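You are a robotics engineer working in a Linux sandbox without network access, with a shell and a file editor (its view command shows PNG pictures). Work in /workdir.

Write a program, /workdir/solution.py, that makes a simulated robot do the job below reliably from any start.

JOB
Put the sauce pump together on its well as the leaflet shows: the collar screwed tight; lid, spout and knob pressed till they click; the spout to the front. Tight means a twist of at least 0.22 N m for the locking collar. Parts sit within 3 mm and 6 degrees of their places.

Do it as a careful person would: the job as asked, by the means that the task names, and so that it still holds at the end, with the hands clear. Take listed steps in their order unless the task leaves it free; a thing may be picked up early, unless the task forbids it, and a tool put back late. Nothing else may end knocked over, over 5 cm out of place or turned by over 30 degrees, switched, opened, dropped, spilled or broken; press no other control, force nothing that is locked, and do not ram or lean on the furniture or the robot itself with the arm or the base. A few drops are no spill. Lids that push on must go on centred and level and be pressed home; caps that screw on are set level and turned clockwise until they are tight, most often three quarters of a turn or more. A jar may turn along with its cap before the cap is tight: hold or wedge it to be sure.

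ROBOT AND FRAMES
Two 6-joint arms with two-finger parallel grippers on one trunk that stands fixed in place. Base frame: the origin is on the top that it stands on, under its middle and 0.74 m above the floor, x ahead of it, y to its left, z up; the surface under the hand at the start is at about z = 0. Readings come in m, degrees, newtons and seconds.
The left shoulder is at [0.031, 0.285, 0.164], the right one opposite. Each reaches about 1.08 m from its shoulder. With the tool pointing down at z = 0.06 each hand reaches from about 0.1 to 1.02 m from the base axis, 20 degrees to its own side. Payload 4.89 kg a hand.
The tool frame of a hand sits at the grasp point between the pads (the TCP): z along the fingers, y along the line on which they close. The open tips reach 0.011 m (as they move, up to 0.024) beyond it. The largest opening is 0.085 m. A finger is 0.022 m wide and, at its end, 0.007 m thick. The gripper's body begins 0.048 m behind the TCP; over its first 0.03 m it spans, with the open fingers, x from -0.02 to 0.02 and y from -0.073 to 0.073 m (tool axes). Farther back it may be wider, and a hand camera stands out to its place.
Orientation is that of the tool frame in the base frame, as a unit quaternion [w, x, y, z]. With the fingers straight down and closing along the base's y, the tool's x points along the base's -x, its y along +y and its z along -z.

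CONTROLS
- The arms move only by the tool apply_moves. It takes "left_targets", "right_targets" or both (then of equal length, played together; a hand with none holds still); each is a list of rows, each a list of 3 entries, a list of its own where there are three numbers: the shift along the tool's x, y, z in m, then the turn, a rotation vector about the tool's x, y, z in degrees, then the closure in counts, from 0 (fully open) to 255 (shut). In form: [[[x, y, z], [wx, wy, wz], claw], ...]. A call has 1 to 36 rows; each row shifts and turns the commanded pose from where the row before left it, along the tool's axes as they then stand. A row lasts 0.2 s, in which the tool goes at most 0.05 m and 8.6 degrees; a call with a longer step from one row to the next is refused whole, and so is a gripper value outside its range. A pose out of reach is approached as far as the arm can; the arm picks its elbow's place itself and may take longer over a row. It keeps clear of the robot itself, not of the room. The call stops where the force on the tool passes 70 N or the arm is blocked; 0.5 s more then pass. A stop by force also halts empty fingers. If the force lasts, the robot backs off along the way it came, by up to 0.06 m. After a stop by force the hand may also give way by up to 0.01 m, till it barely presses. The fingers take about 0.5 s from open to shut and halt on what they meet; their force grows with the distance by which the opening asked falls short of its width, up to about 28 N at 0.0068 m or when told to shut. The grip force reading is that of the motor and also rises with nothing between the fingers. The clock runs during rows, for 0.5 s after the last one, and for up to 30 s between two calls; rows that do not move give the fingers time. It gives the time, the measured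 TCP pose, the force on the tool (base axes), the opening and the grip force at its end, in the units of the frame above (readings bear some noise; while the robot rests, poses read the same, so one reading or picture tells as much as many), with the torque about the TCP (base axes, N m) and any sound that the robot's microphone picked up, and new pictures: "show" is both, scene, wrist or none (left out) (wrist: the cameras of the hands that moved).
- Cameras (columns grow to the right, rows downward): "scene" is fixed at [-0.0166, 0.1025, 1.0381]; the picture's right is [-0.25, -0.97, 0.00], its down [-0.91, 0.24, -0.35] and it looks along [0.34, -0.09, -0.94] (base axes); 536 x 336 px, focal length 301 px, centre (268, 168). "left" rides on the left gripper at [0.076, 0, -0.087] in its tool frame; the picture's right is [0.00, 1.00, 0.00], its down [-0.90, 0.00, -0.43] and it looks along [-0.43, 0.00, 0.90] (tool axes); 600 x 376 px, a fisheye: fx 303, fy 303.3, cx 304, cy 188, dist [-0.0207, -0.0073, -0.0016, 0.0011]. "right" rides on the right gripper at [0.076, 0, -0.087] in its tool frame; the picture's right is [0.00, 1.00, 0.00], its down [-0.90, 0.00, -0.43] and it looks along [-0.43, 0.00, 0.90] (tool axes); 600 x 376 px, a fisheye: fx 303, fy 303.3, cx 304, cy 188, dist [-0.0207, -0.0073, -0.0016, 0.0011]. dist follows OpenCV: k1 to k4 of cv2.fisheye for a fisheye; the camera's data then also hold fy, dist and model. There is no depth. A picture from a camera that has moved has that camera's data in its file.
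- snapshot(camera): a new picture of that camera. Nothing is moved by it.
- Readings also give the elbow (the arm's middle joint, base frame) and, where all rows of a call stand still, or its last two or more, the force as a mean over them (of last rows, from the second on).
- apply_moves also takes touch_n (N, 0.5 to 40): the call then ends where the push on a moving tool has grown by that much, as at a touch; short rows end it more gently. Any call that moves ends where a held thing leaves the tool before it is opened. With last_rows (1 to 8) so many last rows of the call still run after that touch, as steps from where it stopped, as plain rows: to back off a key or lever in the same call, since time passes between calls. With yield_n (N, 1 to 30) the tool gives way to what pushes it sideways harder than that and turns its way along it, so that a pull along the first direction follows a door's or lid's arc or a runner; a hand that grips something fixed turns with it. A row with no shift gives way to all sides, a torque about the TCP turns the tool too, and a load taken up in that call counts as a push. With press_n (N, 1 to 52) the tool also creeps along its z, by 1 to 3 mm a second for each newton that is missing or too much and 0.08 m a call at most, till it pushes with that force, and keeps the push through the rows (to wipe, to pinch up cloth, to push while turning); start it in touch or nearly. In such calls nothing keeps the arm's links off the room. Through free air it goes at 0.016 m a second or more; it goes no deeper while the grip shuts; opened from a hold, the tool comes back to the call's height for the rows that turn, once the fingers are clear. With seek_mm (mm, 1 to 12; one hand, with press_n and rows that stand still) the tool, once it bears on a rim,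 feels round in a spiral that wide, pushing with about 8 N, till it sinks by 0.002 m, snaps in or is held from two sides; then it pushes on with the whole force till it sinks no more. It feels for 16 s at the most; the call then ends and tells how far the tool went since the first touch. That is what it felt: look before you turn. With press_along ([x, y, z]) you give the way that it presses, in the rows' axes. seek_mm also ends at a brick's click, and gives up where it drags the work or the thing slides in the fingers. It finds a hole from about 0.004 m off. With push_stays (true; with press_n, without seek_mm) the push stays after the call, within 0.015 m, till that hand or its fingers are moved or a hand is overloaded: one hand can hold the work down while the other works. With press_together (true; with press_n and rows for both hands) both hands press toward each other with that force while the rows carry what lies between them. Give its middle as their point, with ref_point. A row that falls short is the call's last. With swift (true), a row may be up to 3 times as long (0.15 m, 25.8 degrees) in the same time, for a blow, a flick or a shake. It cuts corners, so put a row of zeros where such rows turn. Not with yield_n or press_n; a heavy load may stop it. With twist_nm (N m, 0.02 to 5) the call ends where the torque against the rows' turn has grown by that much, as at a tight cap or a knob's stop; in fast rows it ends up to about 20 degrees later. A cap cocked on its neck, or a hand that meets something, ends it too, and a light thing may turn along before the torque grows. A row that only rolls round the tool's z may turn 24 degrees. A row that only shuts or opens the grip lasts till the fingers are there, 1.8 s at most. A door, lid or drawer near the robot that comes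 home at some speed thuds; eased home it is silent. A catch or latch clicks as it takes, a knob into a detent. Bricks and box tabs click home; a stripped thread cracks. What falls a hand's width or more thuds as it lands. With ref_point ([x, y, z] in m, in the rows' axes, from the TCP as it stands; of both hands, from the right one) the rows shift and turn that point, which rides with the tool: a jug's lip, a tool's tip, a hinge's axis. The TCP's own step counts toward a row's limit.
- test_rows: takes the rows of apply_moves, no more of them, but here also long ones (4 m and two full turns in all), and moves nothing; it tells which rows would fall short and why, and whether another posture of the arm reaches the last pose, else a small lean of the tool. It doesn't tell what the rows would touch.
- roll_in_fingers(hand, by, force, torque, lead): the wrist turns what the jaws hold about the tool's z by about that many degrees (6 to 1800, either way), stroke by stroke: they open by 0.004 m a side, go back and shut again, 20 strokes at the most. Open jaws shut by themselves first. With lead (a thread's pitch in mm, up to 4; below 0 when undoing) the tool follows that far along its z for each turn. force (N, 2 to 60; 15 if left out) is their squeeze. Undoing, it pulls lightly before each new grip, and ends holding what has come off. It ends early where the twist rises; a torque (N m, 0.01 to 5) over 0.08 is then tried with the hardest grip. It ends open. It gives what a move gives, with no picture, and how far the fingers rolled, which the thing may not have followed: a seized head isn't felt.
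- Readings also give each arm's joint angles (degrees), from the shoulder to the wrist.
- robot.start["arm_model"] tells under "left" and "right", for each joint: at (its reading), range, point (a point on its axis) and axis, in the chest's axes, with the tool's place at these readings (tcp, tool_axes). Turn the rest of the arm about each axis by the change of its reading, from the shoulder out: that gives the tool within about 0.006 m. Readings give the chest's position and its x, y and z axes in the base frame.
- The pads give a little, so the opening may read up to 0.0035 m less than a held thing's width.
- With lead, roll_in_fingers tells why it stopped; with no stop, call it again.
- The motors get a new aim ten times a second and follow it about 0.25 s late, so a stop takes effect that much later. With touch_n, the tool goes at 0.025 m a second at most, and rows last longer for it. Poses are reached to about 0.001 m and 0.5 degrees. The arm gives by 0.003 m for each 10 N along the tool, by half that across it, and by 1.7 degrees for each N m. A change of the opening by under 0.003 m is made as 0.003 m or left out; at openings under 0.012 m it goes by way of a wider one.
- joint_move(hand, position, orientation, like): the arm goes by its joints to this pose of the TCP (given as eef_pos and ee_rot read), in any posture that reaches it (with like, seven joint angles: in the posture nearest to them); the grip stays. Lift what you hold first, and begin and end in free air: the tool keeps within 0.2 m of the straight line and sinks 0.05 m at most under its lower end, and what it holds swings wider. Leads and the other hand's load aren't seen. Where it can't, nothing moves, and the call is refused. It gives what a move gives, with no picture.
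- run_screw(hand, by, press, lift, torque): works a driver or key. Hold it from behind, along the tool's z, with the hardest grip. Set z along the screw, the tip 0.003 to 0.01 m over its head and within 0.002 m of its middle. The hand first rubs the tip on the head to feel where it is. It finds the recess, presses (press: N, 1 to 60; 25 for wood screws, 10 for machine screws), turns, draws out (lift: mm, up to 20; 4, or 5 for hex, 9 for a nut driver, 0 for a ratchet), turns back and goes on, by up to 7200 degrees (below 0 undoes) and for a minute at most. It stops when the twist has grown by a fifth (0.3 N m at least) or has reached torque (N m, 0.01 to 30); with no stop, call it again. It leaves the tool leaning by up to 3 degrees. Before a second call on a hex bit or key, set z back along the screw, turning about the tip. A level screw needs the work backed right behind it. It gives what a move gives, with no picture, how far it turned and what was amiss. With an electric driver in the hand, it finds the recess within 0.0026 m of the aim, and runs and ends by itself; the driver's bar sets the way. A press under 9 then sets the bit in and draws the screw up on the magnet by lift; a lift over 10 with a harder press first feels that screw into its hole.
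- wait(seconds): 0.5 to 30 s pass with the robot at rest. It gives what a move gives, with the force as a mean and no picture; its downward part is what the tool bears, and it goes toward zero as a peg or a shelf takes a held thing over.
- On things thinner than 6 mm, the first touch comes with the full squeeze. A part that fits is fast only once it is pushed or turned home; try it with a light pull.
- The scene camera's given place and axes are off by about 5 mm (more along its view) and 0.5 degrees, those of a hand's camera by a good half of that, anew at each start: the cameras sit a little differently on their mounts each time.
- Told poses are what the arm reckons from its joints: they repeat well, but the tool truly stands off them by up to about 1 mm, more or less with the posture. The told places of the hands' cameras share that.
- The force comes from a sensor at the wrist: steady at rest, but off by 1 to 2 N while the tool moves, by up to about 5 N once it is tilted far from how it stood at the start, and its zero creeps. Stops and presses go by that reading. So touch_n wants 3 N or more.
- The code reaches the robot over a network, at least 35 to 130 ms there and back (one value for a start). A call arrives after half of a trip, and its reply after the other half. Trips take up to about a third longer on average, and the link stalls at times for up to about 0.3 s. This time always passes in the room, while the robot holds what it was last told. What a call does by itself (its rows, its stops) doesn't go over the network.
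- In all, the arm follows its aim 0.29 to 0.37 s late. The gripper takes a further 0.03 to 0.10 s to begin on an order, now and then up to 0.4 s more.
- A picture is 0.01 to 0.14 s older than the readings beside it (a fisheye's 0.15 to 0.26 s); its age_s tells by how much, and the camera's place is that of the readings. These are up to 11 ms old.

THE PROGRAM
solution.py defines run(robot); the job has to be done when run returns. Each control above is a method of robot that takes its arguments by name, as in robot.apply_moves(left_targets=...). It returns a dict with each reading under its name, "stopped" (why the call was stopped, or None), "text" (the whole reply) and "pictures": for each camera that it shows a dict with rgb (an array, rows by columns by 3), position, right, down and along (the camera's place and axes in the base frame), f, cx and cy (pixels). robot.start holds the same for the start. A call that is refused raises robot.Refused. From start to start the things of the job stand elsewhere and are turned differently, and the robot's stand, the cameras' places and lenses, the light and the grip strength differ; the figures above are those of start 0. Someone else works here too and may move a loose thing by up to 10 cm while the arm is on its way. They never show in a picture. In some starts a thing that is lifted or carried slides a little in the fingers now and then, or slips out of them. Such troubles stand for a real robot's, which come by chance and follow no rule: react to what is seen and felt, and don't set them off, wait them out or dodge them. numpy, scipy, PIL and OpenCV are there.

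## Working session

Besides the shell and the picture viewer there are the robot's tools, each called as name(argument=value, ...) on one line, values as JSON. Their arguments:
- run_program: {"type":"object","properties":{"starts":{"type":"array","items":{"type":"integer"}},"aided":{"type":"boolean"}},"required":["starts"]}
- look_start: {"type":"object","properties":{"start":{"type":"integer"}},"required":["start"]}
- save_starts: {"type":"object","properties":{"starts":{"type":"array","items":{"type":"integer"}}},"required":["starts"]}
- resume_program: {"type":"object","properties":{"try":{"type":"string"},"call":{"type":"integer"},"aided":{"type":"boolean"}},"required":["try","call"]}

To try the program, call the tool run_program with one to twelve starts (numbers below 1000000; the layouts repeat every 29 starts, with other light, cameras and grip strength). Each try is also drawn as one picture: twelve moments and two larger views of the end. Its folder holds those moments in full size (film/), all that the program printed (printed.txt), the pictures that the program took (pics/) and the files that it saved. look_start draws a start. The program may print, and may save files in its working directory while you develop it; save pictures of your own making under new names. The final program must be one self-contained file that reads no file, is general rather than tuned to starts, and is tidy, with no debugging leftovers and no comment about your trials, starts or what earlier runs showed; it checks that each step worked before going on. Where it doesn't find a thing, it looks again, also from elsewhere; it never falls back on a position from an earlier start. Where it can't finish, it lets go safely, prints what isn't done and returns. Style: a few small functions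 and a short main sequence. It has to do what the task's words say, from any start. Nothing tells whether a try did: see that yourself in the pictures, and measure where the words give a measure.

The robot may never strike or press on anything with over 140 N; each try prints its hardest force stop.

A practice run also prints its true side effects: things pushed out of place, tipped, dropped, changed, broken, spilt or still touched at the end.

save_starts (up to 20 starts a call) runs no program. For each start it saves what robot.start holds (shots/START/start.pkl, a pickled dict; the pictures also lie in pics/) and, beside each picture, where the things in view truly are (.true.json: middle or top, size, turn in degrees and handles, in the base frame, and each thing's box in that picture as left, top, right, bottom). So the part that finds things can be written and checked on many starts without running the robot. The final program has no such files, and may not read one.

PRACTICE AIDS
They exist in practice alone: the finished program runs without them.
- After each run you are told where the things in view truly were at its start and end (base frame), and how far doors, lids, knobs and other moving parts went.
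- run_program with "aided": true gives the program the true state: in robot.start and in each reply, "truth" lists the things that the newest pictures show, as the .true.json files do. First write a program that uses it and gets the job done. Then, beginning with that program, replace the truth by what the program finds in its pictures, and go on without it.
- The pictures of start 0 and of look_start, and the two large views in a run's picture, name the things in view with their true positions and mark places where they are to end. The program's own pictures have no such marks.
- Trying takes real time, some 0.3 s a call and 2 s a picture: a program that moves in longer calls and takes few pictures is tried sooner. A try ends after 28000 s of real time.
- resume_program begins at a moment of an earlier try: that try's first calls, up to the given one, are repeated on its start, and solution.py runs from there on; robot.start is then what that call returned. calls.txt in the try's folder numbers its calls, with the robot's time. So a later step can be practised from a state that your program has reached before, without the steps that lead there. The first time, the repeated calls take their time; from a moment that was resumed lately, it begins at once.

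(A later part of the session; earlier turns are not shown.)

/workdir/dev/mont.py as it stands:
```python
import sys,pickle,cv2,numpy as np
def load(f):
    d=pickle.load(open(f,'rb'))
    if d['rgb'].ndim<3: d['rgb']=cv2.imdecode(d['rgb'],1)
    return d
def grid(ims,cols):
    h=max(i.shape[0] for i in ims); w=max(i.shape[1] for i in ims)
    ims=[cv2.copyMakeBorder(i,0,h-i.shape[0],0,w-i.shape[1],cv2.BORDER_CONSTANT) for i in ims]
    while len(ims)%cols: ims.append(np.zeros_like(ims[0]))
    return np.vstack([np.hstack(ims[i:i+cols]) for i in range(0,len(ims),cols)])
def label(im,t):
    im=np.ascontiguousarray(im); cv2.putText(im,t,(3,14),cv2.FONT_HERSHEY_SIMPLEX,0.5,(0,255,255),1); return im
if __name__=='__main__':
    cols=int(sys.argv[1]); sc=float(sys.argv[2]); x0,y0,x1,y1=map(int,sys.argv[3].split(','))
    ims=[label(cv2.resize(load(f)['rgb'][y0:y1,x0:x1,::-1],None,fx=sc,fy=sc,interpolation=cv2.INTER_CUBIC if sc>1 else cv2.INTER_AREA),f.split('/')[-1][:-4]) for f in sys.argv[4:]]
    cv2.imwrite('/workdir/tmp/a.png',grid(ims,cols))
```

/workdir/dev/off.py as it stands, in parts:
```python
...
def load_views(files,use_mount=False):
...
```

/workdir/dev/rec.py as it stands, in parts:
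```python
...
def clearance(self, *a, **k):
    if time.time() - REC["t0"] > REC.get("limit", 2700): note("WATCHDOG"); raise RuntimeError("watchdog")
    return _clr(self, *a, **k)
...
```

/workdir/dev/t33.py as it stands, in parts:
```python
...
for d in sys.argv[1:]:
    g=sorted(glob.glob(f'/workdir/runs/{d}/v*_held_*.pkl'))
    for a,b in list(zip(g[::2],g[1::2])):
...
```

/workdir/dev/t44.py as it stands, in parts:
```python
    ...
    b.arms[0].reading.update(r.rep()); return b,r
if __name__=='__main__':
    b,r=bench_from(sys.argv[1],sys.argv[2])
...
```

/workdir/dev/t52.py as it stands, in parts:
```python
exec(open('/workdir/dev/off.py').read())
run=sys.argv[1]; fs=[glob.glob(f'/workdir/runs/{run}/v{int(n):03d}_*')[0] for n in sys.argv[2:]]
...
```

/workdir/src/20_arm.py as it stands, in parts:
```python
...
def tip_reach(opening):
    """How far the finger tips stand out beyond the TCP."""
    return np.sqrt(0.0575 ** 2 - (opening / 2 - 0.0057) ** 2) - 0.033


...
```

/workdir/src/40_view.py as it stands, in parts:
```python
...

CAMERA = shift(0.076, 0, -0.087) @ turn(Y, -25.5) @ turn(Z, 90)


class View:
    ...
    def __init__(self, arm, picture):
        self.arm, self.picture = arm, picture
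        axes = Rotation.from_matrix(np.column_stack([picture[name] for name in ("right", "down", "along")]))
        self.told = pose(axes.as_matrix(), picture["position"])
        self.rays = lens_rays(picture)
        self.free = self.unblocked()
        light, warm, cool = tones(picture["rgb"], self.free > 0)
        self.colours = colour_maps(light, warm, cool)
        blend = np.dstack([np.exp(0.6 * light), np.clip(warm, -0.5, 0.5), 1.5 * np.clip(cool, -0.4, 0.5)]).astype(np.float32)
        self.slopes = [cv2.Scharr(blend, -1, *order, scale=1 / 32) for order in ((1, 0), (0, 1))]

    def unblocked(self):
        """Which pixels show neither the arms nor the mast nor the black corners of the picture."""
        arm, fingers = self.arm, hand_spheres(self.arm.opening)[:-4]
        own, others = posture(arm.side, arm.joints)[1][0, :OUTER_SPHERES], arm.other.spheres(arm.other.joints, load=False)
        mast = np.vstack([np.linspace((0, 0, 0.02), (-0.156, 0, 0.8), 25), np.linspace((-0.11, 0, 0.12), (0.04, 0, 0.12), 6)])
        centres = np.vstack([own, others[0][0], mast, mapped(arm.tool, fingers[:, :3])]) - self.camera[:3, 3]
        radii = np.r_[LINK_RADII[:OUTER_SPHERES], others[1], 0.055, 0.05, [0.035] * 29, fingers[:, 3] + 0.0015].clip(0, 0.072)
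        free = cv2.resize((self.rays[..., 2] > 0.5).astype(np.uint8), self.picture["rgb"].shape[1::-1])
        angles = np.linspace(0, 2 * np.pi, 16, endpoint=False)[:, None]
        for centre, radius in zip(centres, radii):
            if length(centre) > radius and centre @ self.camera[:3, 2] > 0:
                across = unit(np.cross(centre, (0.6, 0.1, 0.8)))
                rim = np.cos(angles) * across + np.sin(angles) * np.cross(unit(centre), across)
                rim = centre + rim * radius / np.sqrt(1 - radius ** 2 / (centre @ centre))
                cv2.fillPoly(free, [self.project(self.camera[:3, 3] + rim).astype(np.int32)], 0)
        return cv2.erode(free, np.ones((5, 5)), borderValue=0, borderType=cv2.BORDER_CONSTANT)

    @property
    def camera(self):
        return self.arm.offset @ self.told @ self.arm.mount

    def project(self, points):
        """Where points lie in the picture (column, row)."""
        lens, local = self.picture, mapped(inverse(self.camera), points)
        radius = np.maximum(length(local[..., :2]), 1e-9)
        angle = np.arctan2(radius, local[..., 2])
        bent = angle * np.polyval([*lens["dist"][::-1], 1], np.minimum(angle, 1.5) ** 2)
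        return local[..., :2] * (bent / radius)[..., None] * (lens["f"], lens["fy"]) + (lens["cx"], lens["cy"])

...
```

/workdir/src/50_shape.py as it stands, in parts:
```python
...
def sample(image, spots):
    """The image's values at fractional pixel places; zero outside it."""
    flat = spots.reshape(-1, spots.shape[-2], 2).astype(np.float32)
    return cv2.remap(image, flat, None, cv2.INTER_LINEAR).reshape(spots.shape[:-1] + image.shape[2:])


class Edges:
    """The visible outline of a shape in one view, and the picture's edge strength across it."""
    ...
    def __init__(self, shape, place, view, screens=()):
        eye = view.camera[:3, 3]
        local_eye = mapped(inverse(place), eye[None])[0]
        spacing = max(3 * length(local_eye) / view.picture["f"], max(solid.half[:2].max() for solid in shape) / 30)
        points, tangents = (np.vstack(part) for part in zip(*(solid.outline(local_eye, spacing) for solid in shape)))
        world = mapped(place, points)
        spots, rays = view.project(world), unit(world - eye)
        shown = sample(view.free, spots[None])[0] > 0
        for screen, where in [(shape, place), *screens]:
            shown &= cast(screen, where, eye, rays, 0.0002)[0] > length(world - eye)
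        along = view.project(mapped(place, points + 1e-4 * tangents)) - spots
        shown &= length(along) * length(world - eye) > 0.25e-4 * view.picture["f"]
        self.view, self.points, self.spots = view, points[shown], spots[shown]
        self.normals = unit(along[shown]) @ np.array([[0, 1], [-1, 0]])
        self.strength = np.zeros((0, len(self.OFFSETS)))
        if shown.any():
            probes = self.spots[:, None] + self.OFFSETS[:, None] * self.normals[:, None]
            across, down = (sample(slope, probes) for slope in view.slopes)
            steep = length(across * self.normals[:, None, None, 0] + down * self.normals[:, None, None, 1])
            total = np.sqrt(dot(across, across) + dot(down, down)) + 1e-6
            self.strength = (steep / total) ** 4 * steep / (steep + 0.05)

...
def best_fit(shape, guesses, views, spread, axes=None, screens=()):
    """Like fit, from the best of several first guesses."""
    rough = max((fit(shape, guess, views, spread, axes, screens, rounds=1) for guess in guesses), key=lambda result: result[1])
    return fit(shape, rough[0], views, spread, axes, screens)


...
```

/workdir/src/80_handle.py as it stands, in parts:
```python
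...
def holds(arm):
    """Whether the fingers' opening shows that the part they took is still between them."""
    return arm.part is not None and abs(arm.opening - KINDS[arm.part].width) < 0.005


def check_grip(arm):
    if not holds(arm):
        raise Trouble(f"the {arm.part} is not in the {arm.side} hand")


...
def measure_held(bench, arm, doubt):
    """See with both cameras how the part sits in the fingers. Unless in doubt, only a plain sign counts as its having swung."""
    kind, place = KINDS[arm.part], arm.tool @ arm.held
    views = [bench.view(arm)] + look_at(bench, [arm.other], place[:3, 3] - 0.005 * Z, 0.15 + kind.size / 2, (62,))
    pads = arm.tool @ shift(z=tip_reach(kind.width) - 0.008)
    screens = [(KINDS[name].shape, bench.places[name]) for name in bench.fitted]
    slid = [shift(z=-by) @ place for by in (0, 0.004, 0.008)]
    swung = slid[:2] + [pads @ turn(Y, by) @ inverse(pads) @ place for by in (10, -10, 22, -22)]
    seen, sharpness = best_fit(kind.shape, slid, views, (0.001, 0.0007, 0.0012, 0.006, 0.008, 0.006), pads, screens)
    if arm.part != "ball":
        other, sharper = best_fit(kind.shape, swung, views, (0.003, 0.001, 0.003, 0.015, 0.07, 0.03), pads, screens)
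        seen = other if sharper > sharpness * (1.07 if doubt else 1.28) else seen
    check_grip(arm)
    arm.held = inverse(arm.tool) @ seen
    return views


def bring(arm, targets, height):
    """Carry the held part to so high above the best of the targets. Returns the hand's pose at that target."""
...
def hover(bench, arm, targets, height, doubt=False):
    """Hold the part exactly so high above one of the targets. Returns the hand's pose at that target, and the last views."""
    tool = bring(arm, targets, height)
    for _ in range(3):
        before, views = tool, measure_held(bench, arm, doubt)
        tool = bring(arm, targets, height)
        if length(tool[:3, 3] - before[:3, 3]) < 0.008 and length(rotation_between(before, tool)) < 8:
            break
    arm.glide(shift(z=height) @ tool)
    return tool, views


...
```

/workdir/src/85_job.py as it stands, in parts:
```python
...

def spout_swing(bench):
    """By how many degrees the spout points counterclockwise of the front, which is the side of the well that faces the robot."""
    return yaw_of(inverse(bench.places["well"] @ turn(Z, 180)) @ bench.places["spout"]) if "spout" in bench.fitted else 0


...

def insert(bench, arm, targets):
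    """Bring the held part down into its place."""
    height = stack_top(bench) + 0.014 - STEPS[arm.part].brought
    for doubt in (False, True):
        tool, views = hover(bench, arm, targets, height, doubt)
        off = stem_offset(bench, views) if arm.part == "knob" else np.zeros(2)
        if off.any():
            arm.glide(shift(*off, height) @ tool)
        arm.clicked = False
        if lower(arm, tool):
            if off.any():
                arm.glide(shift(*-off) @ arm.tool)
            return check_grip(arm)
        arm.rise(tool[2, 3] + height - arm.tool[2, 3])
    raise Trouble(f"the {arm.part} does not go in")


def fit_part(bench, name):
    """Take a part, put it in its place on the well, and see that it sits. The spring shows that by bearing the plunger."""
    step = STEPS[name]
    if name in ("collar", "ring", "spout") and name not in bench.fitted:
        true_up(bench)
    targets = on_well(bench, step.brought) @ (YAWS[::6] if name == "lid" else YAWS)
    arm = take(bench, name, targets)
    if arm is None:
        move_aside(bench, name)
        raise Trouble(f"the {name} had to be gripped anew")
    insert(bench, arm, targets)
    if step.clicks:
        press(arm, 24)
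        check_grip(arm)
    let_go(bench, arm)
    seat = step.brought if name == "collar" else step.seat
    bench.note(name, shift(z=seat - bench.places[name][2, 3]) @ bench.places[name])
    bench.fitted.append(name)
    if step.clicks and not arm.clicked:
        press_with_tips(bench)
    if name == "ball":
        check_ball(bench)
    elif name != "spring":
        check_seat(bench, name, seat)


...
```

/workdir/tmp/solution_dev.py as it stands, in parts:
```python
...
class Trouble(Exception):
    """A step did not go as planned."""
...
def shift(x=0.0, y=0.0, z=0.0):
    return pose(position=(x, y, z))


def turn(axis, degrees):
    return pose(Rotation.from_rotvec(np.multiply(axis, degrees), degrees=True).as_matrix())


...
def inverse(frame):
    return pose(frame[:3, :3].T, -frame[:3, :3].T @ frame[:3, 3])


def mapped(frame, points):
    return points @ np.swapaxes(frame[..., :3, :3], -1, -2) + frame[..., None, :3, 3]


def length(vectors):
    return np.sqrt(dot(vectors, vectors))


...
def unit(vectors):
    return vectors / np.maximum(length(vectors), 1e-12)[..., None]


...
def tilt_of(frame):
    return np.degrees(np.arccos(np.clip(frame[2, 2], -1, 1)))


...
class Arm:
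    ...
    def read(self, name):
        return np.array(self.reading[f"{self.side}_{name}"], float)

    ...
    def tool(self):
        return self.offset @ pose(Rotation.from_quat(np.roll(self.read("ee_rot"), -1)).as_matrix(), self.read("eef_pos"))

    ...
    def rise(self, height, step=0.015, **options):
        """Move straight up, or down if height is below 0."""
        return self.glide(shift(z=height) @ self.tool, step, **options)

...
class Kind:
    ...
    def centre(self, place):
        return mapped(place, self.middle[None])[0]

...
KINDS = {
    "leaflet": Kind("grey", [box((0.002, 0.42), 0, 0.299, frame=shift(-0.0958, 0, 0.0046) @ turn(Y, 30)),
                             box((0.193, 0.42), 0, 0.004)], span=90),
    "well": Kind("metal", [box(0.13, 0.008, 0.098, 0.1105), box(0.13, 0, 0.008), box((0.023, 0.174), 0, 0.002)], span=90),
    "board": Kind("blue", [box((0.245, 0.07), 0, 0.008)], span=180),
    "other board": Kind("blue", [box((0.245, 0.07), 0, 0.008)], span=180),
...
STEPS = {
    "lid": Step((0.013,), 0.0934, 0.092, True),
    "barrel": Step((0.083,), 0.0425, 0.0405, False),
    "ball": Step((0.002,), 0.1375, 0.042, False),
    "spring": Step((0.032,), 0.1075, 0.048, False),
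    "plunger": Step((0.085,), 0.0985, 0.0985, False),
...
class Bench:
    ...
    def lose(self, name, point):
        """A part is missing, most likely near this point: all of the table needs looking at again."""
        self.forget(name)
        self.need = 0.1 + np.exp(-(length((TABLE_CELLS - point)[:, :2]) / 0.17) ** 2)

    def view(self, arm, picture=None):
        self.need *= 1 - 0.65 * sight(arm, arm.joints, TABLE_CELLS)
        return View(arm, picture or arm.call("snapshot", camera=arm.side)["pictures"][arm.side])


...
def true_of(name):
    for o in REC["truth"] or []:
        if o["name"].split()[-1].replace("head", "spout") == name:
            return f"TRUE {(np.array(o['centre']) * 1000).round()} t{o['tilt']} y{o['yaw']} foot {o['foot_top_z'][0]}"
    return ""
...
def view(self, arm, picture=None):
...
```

```bash
cd /workdir; cp -r src /tmp/src_ctx7; python3 - <<'E'
import re
p='src/40_view.py'; s=open(p).read()
s=s.replace('''        self.free = self.unblocked()
''','''        self.depth = self.unblocked()
        self.free = (self.depth == FAR).astype(np.uint8)
''')
s=s.replace('''CAMERA = shift(0.076, 0, -0.087) @ turn(Y, -25.5) @ turn(Z, 90)
''','''CAMERA = shift(0.076, 0, -0.087) @ turn(Y, -25.5) @ turn(Z, 90)
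FAR = 4
''')
s=s.replace('''        """Which pixels show neither the arms nor the mast nor the black corners of the picture."""''','''        """How far each pixel sees before it may meet the arms or the mast; 0 in the black corners of the picture."""''')
s=s.replace('''        free = cv2.resize((self.rays[..., 2] > 0.5).astype(np.uint8), self.picture["rgb"].shape[1::-1])
''','''        depth = np.full(self.picture["rgb"].shape[:2], FAR, np.float32)
''')
s=s.replace('''        for centre, radius in zip(centres, radii):
            if length''','''        for centre, radius in sorted(zip(centres, radii), key=lambda sphere: sphere[1] - length(sphere[0])):
            if length''')
s=s.replace('''                cv2.fillPoly(free, [self.project(self.camera[:3, 3] + rim).astype(np.int32)], 0)
        return cv2.erode(free, np.ones((5, 5)), borderValue=0, borderType=cv2.BORDER_CONSTANT)
''','''                cv2.fillPoly(depth, [self.project(self.camera[:3, 3] + rim).astype(np.int32)], length(centre) - radius)
        depth *= cv2.resize((self.rays[..., 2] > 0.5).astype(np.uint8), depth.shape[::-1])
        return cv2.erode(depth, np.ones((5, 5)), borderValue=0, borderType=cv2.BORDER_CONSTANT)
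''')
open(p,'w').write(s)
p='src/50_shape.py'; s=open(p).read()
s=s.replace("shown = sample(view.free, spots[None])[0] > 0","shown = sample(view.depth, spots[None])[0] > length(world - eye) + 0.05")
open(p,'w').write(s)
E
cat > dev/t54.py <<'E'
# re-fit all recorded held pairs; compare with truth
exec(open('/workdir/dev/off.py').read())
import os
def pairs(names):
    for run in sorted(glob.glob('/workdir/runs/03[2-9]*')+glob.glob('/workdir/runs/04*')+glob.glob('/workdir/runs/027*')+glob.glob('/workdir/runs/03[01]*')):
        fs=sorted(glob.glob(run+'/v*_held_*.pkl'))
        for a,b in zip(fs,fs[1:]):
            n=a[:-4].split('_')[-1]
            if n in names and int(b.split('/')[-1][1:4])==int(a.split('/')[-1][1:4])+1:
                da,db=load(a),load(b)
                if 'holds' in da and da['holds'][da['hand']][0]==n and db['hand']!=da['hand']: yield run.split('/')[-1],n,a,b
def truth_of(views,name):
    for v in views[::-1]:
        for o in v.d.get('truth') or []:
            if o['name'].split()[-1].replace('head','spout')==name: return o
def measure(views,name,doubt=False):
    v=views[0]; arm=v.arm; held=v.d['holds'][arm.side][1]; tool=v.tool
    kind,place=KINDS[name],tool@held
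    pads=tool@shift(z=tip_reach(kind.width)-0.008)
    screens=[(KINDS[n].shape,v.d['places'][n]) for n in v.d['fitted']]
    slid=[shift(z=-by)@place for by in (0,0.004,0.008)]
    swung=slid[:2]+[pads@turn(Y,by)@inverse(pads)@place for by in (10,-10,22,-22)]
    seen,sh=best_fit(kind.shape,slid,views,(0.001,0.0007,0.0012,0.006,0.008,0.006),pads,screens)
    other,sh2=best_fit(kind.shape,swung,views,(0.003,0.001,0.003,0.015,0.07,0.03),pads,screens)
    return place,seen,sh,other,sh2
def err(name,T,o):
    c=KINDS[name].centre(T) if name!='spout' else None
    d=(c-np.array(o['centre']))*1000 if c is not None else np.array([0,0,1000*(mapped(T,KINDS[name].points)[:,2].min()-o['foot_top_z'][0])])
    t=o['tilt']; t=min(t,180-t) if name in('spring','ring') else t
    return np.array([length(d[:2]),d[2],0 if name=='ball' else tilt_of(T)-t])
if __name__=='__main__':
    out=[]
    for run,name,a,b in pairs(sys.argv[2].split(',')):
        V=load_views([a,b],True); o=truth_of(V,name)
        if not o: continue
        row=[run,name,V[0].name[:4]]
        for old in (1,0):
            keep=[v.depth for v in V]
            if old:
                for v in V: v.depth=v.free*np.float32(FAR)
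            place,seen,sh,other,sh2=measure(V,name)
            row.append((err(name,place,o),err(name,seen,o),sh,err(name,other,o),sh2,[len(Edges(KINDS[name].shape,place,v).points) for v in V]))
            for v,k in zip(V,keep): v.depth=k
        row.append(np.degrees(np.arctan2(*(unit((V[1].camera[:3,3]-V[0].tool[:3,3])*(1,1,0))@V[0].tool[:3,:2])[::-1])))
        out.append(row)
    pickle.dump(out,open(f'/workdir/tmp/{sys.argv[1]}.pkl','wb'))
E
(time python3 dev/t54.py h1 spring,ball,lid,barrel) > tmp/o1 2>&1 & (time python3 dev/t54.py h2 plunger,collar,ring,spout,knob) > tmp/o2 2>&1; wait; cat tmp/o1 tmp/o2
```

```text
real	2m1.568s
user	2m2.849s
sys	0m0.303s

real	2m9.514s
user	2m11.512s
sys	0m0.204s
```

```bash
cd /workdir; cat > dev/t55.py <<'E'
import pickle,sys,numpy as np
np.set_printoptions(precision=1,suppress=True,linewidth=200)
R=sum([pickle.load(open(f'/workdir/tmp/{f}.pkl','rb')) for f in sys.argv[1:]],[])
for name in 'lid barrel ball spring plunger collar ring spout knob'.split():
    S=[r for r in R if r[1]==name]
    if not S: continue
    def pick(x,th): return x[3] if x[4]>x[2]*th else x[1]
    q=lambda E:(np.percentile(np.abs(E),50,axis=0),np.percentile(np.abs(E),90,axis=0),np.abs(E).max(0))
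    print(name,len(S)); print('  dead',*q([r[3][0] for r in S]))
    for k,l in ((3,'old'),(4,'new')): print('  ',l,*q([pick(r[k],1.28) for r in S]),' doubt',*q([pick(r[k],1.07) for r in S]))
    for r in S:
        n=r[4]; 
        if (np.abs(pick(n,1.07))>(2.2,3,4)).any() or (np.abs(n[0])>(2.5,3,4)).any() and name!='ball': print('      ',r[0],r[2],'az %4.0f'%r[5],'dead',n[0],'slid',n[1],'%.2f'%n[2],'swung',n[3],'%.2f'%n[4],n[5],r[3][5])
E
python3 dev/t55.py h1 h2
```

```text
lid 35
  dead [0.7 0.5 0.2] [1.3 1.3 0.7] [1.9 1.7 1. ]
   old [0.7 0.5 0.6] [1.  0.9 0.9] [1.6 1.7 1.9]  doubt [0.7 0.5 0.6] [1.  0.9 0.9] [1.6 1.7 1.9]
   new [0.7 0.5 0.6] [1.  1.  0.9] [1.6 1.7 1.7]  doubt [0.7 0.5 0.6] [1.  1.  0.9] [1.6 1.7 1.7]
barrel 33
  dead [0.7 0.5 0.3] [1.1 1.2 0.8] [2.  1.7 1.8]
   old [0.6 0.7 0.3] [1.  1.5 0.8] [1.5 1.9 1. ]  doubt [0.6 0.7 0.3] [1.  1.5 0.8] [1.5 1.9 1. ]
   new [0.6 0.4 0.4] [1.  1.3 0.8] [1.5 2.3 1.1]  doubt [0.6 0.4 0.4] [1.  1.3 0.8] [1.5 2.3 1.1]
ball 42
  dead [0.6 0.7 0. ] [1.3 1.5 0. ] [4.1 2.2 0. ]
   old [1.1 0.8 0. ] [2.2 2.9 0. ] [3.  4.2 0. ]  doubt [0.9 0.8 0. ] [2.  2.6 0. ] [3.  3.8 0. ]
   new [1.1 0.8 0. ] [2.2 3.4 0. ] [3.3 4.2 0. ]  doubt [1.  0.8 0. ] [2.1 3.4 0. ] [3.3 4.2 0. ]
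       035_start15 v037 az -180 dead [ 0.7 -1.3  0. ] slid [ 2.7 -3.9  0. ] 0.41 swung [ 0.6 -0.8  0. ] 0.43 [18, 16] [18, 0]
       035_start18 v037 az  -91 dead [ 0.1 -0.3  0. ] slid [ 2.2 -2.5  0. ] 0.37 swung [ 3.2 -4.2  0. ] 0.41 [18, 0] [18, 0]
       037_start61 v039 az  -61 dead [ 0.3 -1.2  0. ] slid [ 2.1 -3.4  0. ] 0.39 swung [ 2.8 -4.5  0. ] 0.40 [19, 0] [19, 0]
       037_start74 v036 az  -75 dead [ 0.2 -1.6  0. ] slid [ 1.9 -3.8  0. ] 0.38 swung [ 0.7 -2.   0. ] 0.39 [17, 0] [17, 0]
       040_start103 v039 az  -76 dead [ 0.2 -1.5  0. ] slid [ 1.5 -0.2  0. ] 0.33 swung [ 3.  -2.1  0. ] 0.41 [16, 0] [16, 0]
       040_start60 v057 az -136 dead [ 0.6 -1.3  0. ] slid [ 3.3 -3.9  0. ] 0.39 swung [ 3.7 -4.3  0. ] 0.38 [20, 3] [20, 0]
spring 42
  dead [0.8 0.8 0.4] [2.1 6.2 3.4] [ 7.9 11.9 44.6]
   old [0.8 1.2 0.5] [ 2.4  7.7 19.5] [ 8.7 10.8 44.5]  doubt [1.  1.2 0.9] [ 4.9  7.1 16.9] [12.5 10.8 44.5]
   new [0.7 1.2 0.5] [2.4 6.  3.4] [ 8.7 10.8 44.5]  doubt [1.1 0.8 1. ] [ 3.1  7.8 16.9] [12.5 10.8 44.5]
       027_start4 v060 az -179 dead [ 1.8 -1.4  0.4] slid [ 0.7 -0.8  1.1] 0.38 swung [ 1.7 -1.9  8.9] 0.43 [106, 115] [105, 115]
       027_start4 v062 az  180 dead [ 1.6 -1.7 -8.8] slid [ 1.5 -1.9 -8.7] 0.43 swung [ 5.6 -1.8 10.2] 0.45 [101, 96] [101, 95]
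       027_start4 v064 az  165 dead [ 5.  -5.7 -3.6] slid [ 5.5 -4.8 -3.6] 0.32 swung [ 1.9 -0.6  5.2] 0.40 [113, 110] [112, 110]
       032_start1 v045 az  -15 dead [ 0.3 -1.8 -0.1] slid [ 1.6 -1.1 -0.2] 0.29 swung [ 1.   0.6 -5.1] 0.32 [124, 41] [123, 40]
       032_start1 v053 az  -89 dead [ 1.1  3.  -0.7] slid [ 0.4 -5.  -0.2] 0.38 swung [ 2.2 -2.8  0.2] 0.39 [108, 62] [79, 58]
       032_start1 v055 az  -91 dead [ 1.2 -6.3 -0.5] slid [ 1.2 -6.1 -0.3] 0.37 swung [ 0.4 -5.1  0.5] 0.37 [112, 69] [92, 69]
       032_start11 v045 az  179 dead [ 2.6  0.  -0.2] slid [ 0.3 -4.7 -0.4] 0.26 swung [  1.1  -7.9 -17. ] 0.33 [92, 46] [92, 43]
       032_start11 v050 az  -89 dead [0.7 0.4 0.2] slid [ 1.  -0.5  0.5] 0.48 swung [ 1.1 -0.1  6.2] 0.54 [101, 76] [99, 50]
       032_start7 v046 az  -15 dead [ 0.5 -1.1  0.4] slid [ 0.8 -1.6  0.2] 0.36 swung [ 0.6 -8.4 15.4] 0.41 [98, 69] [98, 68]
       040_start60 v063 az  180 dead [ 1.  -0.1  0.3] slid [ 1.6 -2.2  0.2] 0.39 swung [ 3.2  0.4 20.1] 0.42 [101, 98] [100, 0]
       040_start60 v065 az  180 dead [  4.5 -10.2  -1.7] slid [  4.6 -10.   -1.8] 0.31 swung [ 5.2 -9.4 19.2] 0.39 [123, 108] [123, 0]
       040_start60 v067 az -116 dead [  2.1 -10.4 -21.8] slid [  2.4  -9.5 -21.8] 0.30 swung [12.5 -7.2  2.7] 0.32 [70, 56] [70, 56]
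       040_start60 v069 az -116 dead [  2.1 -10.8 -19.8] slid [  4.8 -10.8 -19.7] 0.32 swung [11.2 -7.2  2.7] 0.34 [70, 56] [69, 56]
       040_start60 v071 az  -38 dead [  7.9 -11.9 -44.6] slid [  8.7 -10.8 -44.5] 0.30 swung [  7.2 -11.2 -41.9] 0.31 [66, 85] [66, 85]
       040_start83 v055 az  144 dead [ 0.7  0.7 -0.8] slid [ 0.7  0.  -0.7] 0.33 swung [1.2 0.4 4.5] 0.37 [128, 89] [87, 89]
       040_start87 v042 az -164 dead [ 0.6 -0.5  0.1] slid [ 1.3 -0.9  0.3] 0.39 swung [ 1.1 -0.9  7.4] 0.46 [94, 77] [94, 77]
plunger 33
  dead [0.6 0.9 0.3] [1.2 1.9 0.6] [1.9 7.6 0.9]
   old [0.6 0.4 0.4] [1.  1.4 0.7] [1.5 6.3 1. ]  doubt [0.6 0.4 0.4] [1.  1.4 0.7] [1.5 6.3 1. ]
   new [0.6 0.4 0.4] [0.9 0.9 0.7] [1.4 6.3 1. ]  doubt [0.6 0.4 0.4] [0.9 0.9 0.7] [1.4 6.3 1. ]
       032_start6 v046 az   46 dead [ 1.1 -7.6  0.2] slid [ 0.2 -6.3  0.2] 0.32 swung [ 0.2 -6.3  0.3] 0.32 [145, 149] [145, 149]
       040_start82 v047 az -166 dead [ 0.4 -2.3  0.2] slid [ 1.1 -3.1  0.1] 0.38 swung [1.9 0.4 1.8] 0.41 [152, 154] [152, 154]
collar 31
  dead [0.8 0.5 0.3] [1.4 1.2 0.7] [2.3 1.4 1.9]
   old [0.7 1.  0.5] [1.3 1.6 1. ] [1.8 2.  1.4]  doubt [0.9 1.  0.5] [1.4 1.7 1. ] [1.8 2.1 1.8]
   new [0.6 0.6 0.4] [1.  1.4 1. ] [1.8 1.7 1.5]  doubt [0.6 0.6 0.4] [1.  1.4 1. ] [1.8 1.7 1.5]
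ring 30
  dead [0.8 0.5 0.3] [1.7 2.2 3.7] [ 2.8  6.9 30.7]
   old [0.8 0.8 0.4] [1.4 2.  3.5] [ 1.7  2.8 10.1]  doubt [0.8 0.8 0.4] [1.4 1.8 4.6] [ 1.7  2.8 10.1]
   new [0.7 0.8 0.4] [1.4 1.8 3.5] [ 1.7  2.8 10. ]  doubt [0.7 0.8 0.4] [1.4 1.8 3.5] [ 1.7  2.8 10. ]
       035_start15 v065 az  119 dead [ 0.8  1.2 -4.7] slid [ 1.4  2.8 -4.6] 0.55 swung [ 1.4  4.5 -2.8] 0.54 [96, 13] [96, 13]
       037_start79 v063 az   16 dead [  2.8  -6.9 -30.7] slid [  2.3 -10.7 -30.7] 0.24 swung [  0.8   1.4 -10. ] 0.52 [65, 74] [65, 74]
       037_start79 v065 az   15 dead [ 0.6  1.4 -8.6] slid [ 1.  -0.5 -8.8] 0.43 swung [ 1.  -0.6 -6.8] 0.44 [89, 45] [89, 45]
spout 32
  dead [0.  0.7 0.7] [0.  1.9 2.9] [0.  2.3 8.9]
   old [0.  0.8 0.7] [0.  2.  2.5] [0.  3.2 7.4]  doubt [0.  1.  0.7] [0.  1.9 2.2] [0.  3.  7.4]
   new [0.  1.  0.8] [0.  2.4 2. ] [0.  2.5 7.2]  doubt [0.  0.9 0.6] [0.  1.5 1.4] [0.  2.5 2. ]
       032_start7 v074 az  -91 dead [ 0.   2.3 -7.8] slid [ 0.   2.5 -7.2] 0.42 swung [0.  0.2 0.3] 0.47 [179, 162] [147, 22]
       037_start74 v069 az -106 dead [ 0.   1.5 -8.9] slid [ 0.   1.1 -8.8] 0.22 swung [ 0.   0.9 -1.7] 0.41 [260, 116] [200, 63]
knob 46
  dead [0.7 1.5 0.5] [1.3 2.5 2. ] [ 2.3  4.9 15.9]
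   old [0.7 1.1 0.5] [1.4 2.1 1.9] [2.1 2.8 7.8]  doubt [0.7 1.1 0.5] [2.  2.7 4.9] [ 3.7  5.1 26.9]
   new [0.8 1.2 0.5] [1.3 1.9 1.9] [2.1 2.3 7.8]  doubt [0.8 1.2 0.5] [1.6 1.8 2.3] [ 3.7  5.1 26.9]
       030_start0 v033 az  -90 dead [ 1.4 -4.9 -2. ] slid [ 0.9 -2.  -1.5] 0.65 swung [ 1.  -2.3  0.6] 0.66 [121, 86] [121, 0]
       030_start0 v035 az  -90 dead [ 2.3 -4.  -1.9] slid [ 1.1 -2.  -1.9] 0.67 swung [ 1.2 -2.3  0.7] 0.67 [120, 86] [120, 0]
       030_start0 v037 az  -89 dead [ 1.2 -3.9 -1.9] slid [ 0.3 -1.  -1.4] 0.68 swung [ 0.1 -0.8 -0.2] 0.68 [121, 86] [121, 85]
       030_start0 v046 az  166 dead [ 0.9 -2.3 -7.8] slid [ 1.  -2.  -7.8] 0.50 swung [ 0.2 -1.3  1.4] 0.54 [126, 80] [125, 60]
       031_start0 v015 az  151 dead [  0.3  -2.1 -15.9] slid [  2.   -2.8 -15.5] 0.40 swung [ 0.8 -1.2  1.4] 0.56 [116, 50] [115, 50]
       035_start18 v079 az  165 dead [ 0.6 -2.7 -6.8] slid [ 0.2 -0.9 -6.7] 0.55 swung [ 0.2 -0.8 -5.2] 0.57 [120, 78] [119, 64]
       040_start82 v077 az  -60 dead [ 0.4 -0.4  0.1] slid [ 0.7 -0.8  0.6] 0.62 swung [ 3.1 -3.4 26.9] 0.68 [117, 24] [117, 19]
       040_start84 v079 az   -1 dead [ 0.4 -0.2 -0.7] slid [ 1.3 -2.1 -0.7] 0.60 swung [ 3.7 -5.1 23.1] 0.66 [120, 70] [120, 70]
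```

```bash
cd /workdir; for d in runs/040_start8[2-7] runs/037_start6*; do awk '/held_plunger/{f=1} /on_plunger/{f=0} f' $d/log.txt | grep -B2 "lower" | cut -c1-200; done; for d in runs/03[2-9]*/ runs/04*/; do awk '/held_spring/{f=1} /STATE spring/{f=0} f' $d/log.txt | grep -c "seek_" | tr '\n' ' '; done
```

```text
  761   #160 l {'left_': 3} c 255 tcp [252.5 148.6 262.1] F [1.3 0.2 0.7] Tz 0.02 o 14.0 q6 54.3 | 
  771   #161 l {'left_': 16, 'touch': 6} c 255 tcp [252.2 148.2 209.9] F [0.7 0.1 0.6] Tz 0.02 o 14.0 q6 54.4 | 
  771 lower True -0.8
  999   #209 l {'left_': 3} c 255 tcp [309.  150.9 257.9] F [-0.2  1.6  0.8] Tz 0.0 o 14.0 q6 25.5 | 
 1007   #210 l {'left_': 15, 'touch': 6} c 255 tcp [308.9 150.9 207.4] F [-0.2  1.1  0.8] Tz 0.02 o 14.0 q6 25.4 | 
 1007 lower True -0.2
  730   #162 l {'left_': 3} c 255 tcp [309.6 149.1 259.3] F [ 0.3  0.4 -0.7] Tz 0.0 o 13.6 q6 160.8 | 
  736   #163 l {'left_': 15, 'touch': 6} c 255 tcp [309.6 148.8 208.5] F [-0.4  0.1  0.4] Tz 0.01 o 13.6 q6 160.7 | stopped in row 15 (left hand): the force on the tool changed by as much as was asked
  736 lower True -0.2
  792   #161 l {'left_': 3} c 255 tcp [308.4 148.5 258.1] F [ 0.   0.4 -0.7] Tz 0.02 o 13.6 q6 41.2 | 
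  800   #162 l {'left_': 15, 'touch': 6} c 255 tcp [308.6 149.  207.2] F [-0.7  0.3  0.7] Tz 0.01 o 13.6 q6 41.1 | 
  800 lower True -0.3
  803   #167 l {'left_': 3} c 255 tcp [307.2 -49.8 258.2] F [-0.5  0.6 -0.5] Tz -0.01 o 13.6 q6 2.3 | 
  810   #168 l {'left_': 15, 'touch': 6} c 255 tcp [307.  -49.7 207.1] F [-0.9  0.6  0.9] Tz -0.03 o 13.6 q6 2.3 | 
  810 lower True -0.3
  798   #162 r {'right': 3} c 255 tcp [307.2  -3.  261.2] F [ 0.1  0.5 -1.1] Tz -0.01 o 13.6 q6 -18.1 | 
  806   #163 r {'right': 16, 'touch': 6} c 255 tcp [307.5  -2.5 209.3] F [0.1 0.1 1.1] Tz 0.02 o 13.6 q6 -18.1 | 
  806 lower True -0.2
 1105   #174 l {'left_': 3} c 255 tcp [308.4 247.3 257.8] F [-0.1 -0.2  0.5] Tz 0.0 o 14.1 q6 125.1 | 
 1117   #175 l {'left_': 16, 'touch': 6} c 255 tcp [308.9 247.5 207.4] F [ 0.1 -0.7  1.5] Tz 0.03 o 14.1 q6 125.1 | stopped in row 16 (left hand): the force on the tool changed by as much as was asked
 1117 lower True 0.9
  984   #154 l {'left_': 3} c 255 tcp [258.   50.8 259.5] F [-0.3  0.  -1.2] Tz -0.02 o 14.0 q6 28.5 | 
  995   #155 l {'left_': 16, 'touch': 6} c 255 tcp [257.6  50.4 206.6] F [-0.3  0.5  0. ] Tz 0.0 o 14.0 q6 28.6 | 
  995 lower True -1.2
0 0 1 0 0 0 0 0 0 1 0 0 0 0 0 0 0 0 1 0 0 0 0 0 0 0 0 0 0 0 0 0 0 0 0 2 0 0 0 0 0 0 awk: fatal: cannot open file `runs/038_start74//log.txt' for reading: No such file or directory
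awk: fatal: cannot open file `runs/039_start74//log.txt' for reading: No such file or directory
```

```bash
cd /workdir; python3 - <<'E'
p='src/80_handle.py'; s=open(p).read()
s=s.replace('''    seen, sharpness = best_fit(kind.shape, slid, views, (0.001, 0.0007, 0.0012, 0.006, 0.008, 0.006), pads, screens)
    if arm.part != "ball":
        other, sharper = best_fit(kind.shape, swung, views, (0.003, 0.001, 0.003, 0.015, 0.07, 0.03), pads, screens)
        seen = other if sharper > sharpness * (1.07 if doubt else 1.28) else seen
    check_grip(arm)
    arm.held = inverse(arm.tool) @ seen
''','''    seen, sharpness = best_fit(kind.shape, slid, views, (0.001, 0.0007, 0.0012, 0.006, 0.008, 0.006), pads, screens)
    other, sharper = best_fit(kind.shape, swung, views, (0.003, 0.001, 0.003, 0.015, 0.07, 0.03), pads, screens)
    check_grip(arm)
    arm.held = inverse(arm.tool) @ (other if sharper > sharpness * (1.07 if doubt else 1.28) else seen)
''')
s=s.replace('''    """Hold the part exactly so high above one of the targets. Returns the hand's pose at that target, and the last views."""
    tool = bring(arm, targets, height)
    for _ in range(3):
''','''    """Hold the part exactly so high above one of the targets. Returns the hand's pose at that target, and the last views.
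    The ball and the spring have no clear outline, but room to spare: they are taken to sit as they were gripped."""
    tool, views = bring(arm, targets, height), []
    for _ in range(0 if arm.part in ("ball", "spring") else 3):
''')
open(p,'w').write(s)
p='src/85_job.py'; s=open(p).read()
s=s.replace('''def spout_swing(bench):''','''def check_spring(bench, arm):
    """Make sure that the spring is in the barrel: it has to bear the plunger that the arm holds."""
    if not arm.rise(-0.02, 0.001, touch_n=4)["stopped"]:
        arm.rise(0.08)
        bench.lose("spring", arm.tool[:3, 3])
        raise Trouble("the spring is not in the barrel")


def spout_swing(bench):''')
s=s.replace('''    """Take a part, put it in its place on the well, and see that it sits. The spring shows that by bearing the plunger."""
    step = STEPS[name]
''','''    """Take a part, put it in its place on the well, and check that it sits."""
    step = STEPS[name]
    if name == "plunger" and "spring" not in bench.fitted:
        fit_part(bench, "spring")
''')
s=s.replace('''    insert(bench, arm, targets)
    if step.clicks:''','''    insert(bench, arm, targets)
    if name == "plunger":
        check_spring(bench, arm)
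    if step.clicks:''')
open(p,'w').write(s)
E
sed -i 's/REC.get("limit", 2700)/REC.get("limit", 3800)/' dev/rec.py
cat dev/res.py; cat dev/build.py; cat dev/fake.py
```

```text
import sys,os,pickle,subprocess
# res.py RUNDIR LABEL : builds a solution that goes on from a saved state
d,label=sys.argv[1:3]
path=f'/workdir/runs/{d}/state_{label}.pkl'
st=pickle.load(open(path,'rb'))
open('/workdir/tmp/resume_tail.py','w').write(f'''
_RES = pickle.loads({pickle.dumps(st)!r})
REC["calls"] = _RES["calls"]
def survey(bench, robot):
    bench.places.update(_RES["places"]); bench.obstacles.update(_RES["obstacles"]); bench.table = _RES["table"]; bench.fitted[:] = _RES["fitted"]
    for a, s in zip(bench.arms, _RES["arms"]):
        a.mount, a.offset, a.claw, a.part, a.held = s[:5]
    for n in bench.fitted:
        p = bench.places[n]; h = STEPS[n].brought if n == "collar" and {label!r} == "collar" else STEPS[n].seat
        bench.note(n, shift(*(on_well(bench, h)[:3, 3] - p[:3, 3])) @ p)
    REC["tag"] = "resumed"
if _RES['fitted']:
    def empty_well(bench): pass
_fit_part = fit_part
def fit_part(bench, name):
    if name not in _RES["fitted"]: _fit_part(bench, name)
_screw = screw_collar
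def screw_collar(bench):
    if {label!r} != "screwed" and "ring" not in _RES["fitted"]: _screw(bench)
''')
subprocess.run(['python3','/workdir/dev/build.py','/workdir/dev/rec.py','/workdir/tmp/resume_tail.py']+sys.argv[3:])
print('call',st['calls'],st['fitted'])
import sys,glob
# build.py [extra files...] : joins the numbered sources (and extras) into solution.py
files=sorted(glob.glob('/workdir/src/[0-9]*.py'))+sys.argv[1:]
open('/workdir/solution.py','w').write(''.join(open(f).read() for f in files))
import pickle,sys,os,runpy,numpy as np
from scipy.spatial.transform import Rotation
class Fake:
    class Refused(Exception): pass
    def __init__(s,start,G):
        s.G=G; s.start=pickle.load(open(f'/workdir/shots/{start}/start.pkl','rb')); s.st=dict(s.start); s.calls=0
        s.T={h:G['pose'](Rotation.from_quat(np.roll(s.st[h+'_ee_rot'],-1)).as_matrix(),s.st[h+'_eef_pos']) for h in('left','right')}
    def rep(s):
        for h,T in s.T.items():
            s.st[h+'_eef_pos']=T[:3,3].tolist(); s.st[h+'_ee_rot']=np.roll(Rotation.from_matrix(T[:3,:3]).as_quat(),1).tolist()
            q=s.G['joints_for'](h,T)
            assert not np.isnan(q).any()
            s.st[h+'_joint angles']=np.insert(q,2,0).tolist()
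        s.calls+=1; s.st['text']=''
        return dict(s.st)
    def apply_moves(s,left_targets=(),right_targets=(),**k):
        for h,rows in(('left',left_targets),('right',right_targets)):
            assert len(rows)<=36
            for d,w,c in rows:
                assert np.linalg.norm(d)<=.05 and (np.linalg.norm(w)<=8.6 or abs(w[0])+abs(w[1])==0)
                s.T[h]=s.T[h]@s.G['shift'](*d)@s.G['turn'](np.array(w),1); s.st['time']+=.2
                s.st[h+'_opening']=.085*(1-c/255)
        s.st['time']+=.5
        return s.rep()
    def wait(s,seconds): return s.rep()
    def snapshot(s,camera):
        r=s.rep(); r['truth']=[]; p=dict(s.start['pictures'][camera]); C=s.T[camera]@s.G['CAMERA']
        p.update(position=C[:3,3],right=C[:3,0],down=C[:3,1],along=C[:3,2]); r['pictures']={camera:p}; return r
if __name__=='__main__':
    for st in sys.argv[1:]:
        d=f'/workdir/tmp/fake_start{st}'; os.makedirs(d,exist_ok=True); os.chdir(d)
        G={}; exec(compile(open('/workdir/solution.py').read(),'/workdir/solution.py','exec'),G)
        r=Fake(int(st),G); G['run'](r); print('start',st,'time',round(r.st['time']),'calls',r.calls)
```

look_start(start=20)

```text
time: 0.0
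left_eef_pos: [0.2215, 0.3181, 0.3843]
left_ee_rot: [0.0, -0.001, 1.0, -0.001]
left_force: [0.0, 0.0, 0.0]
left_torque: [0.0, 0.0, 0.0]
left_opening: 0.0852
left_grip_force: 0.1
left_joint angles: [-12.4, -47.7, 0.0, 110.9, 63.2, 89.9, -12.4]
left_elbow: [-0.2449, 0.3463, 0.4502]
right_eef_pos: [0.5606, 0.0244, 0.3149]
right_ee_rot: [0.0, 0.0, 1.0, 0.0]
right_force: [0.0, 0.0, 0.0]
right_torque: [0.0, 0.0, 0.0]
right_opening: 0.0852
right_grip_force: 0.0
right_joint angles: [30.0, 22.6, 0.0, 67.3, 89.9, 90.0, 30.1]
right_elbow: [0.1981, -0.332, 0.5561]
chest position: [0.0, -0.0002, 0.1641]
chest axes: [[1.0, 0.0, 0.0], [0.0, 1.0, 0.0], [0.0, 0.0, 1.0]]
pictures: runs/041_start20/pics/000_scene.png, runs/041_start20/pics/000_right.png, runs/041_start20/pics/000_left.png
```

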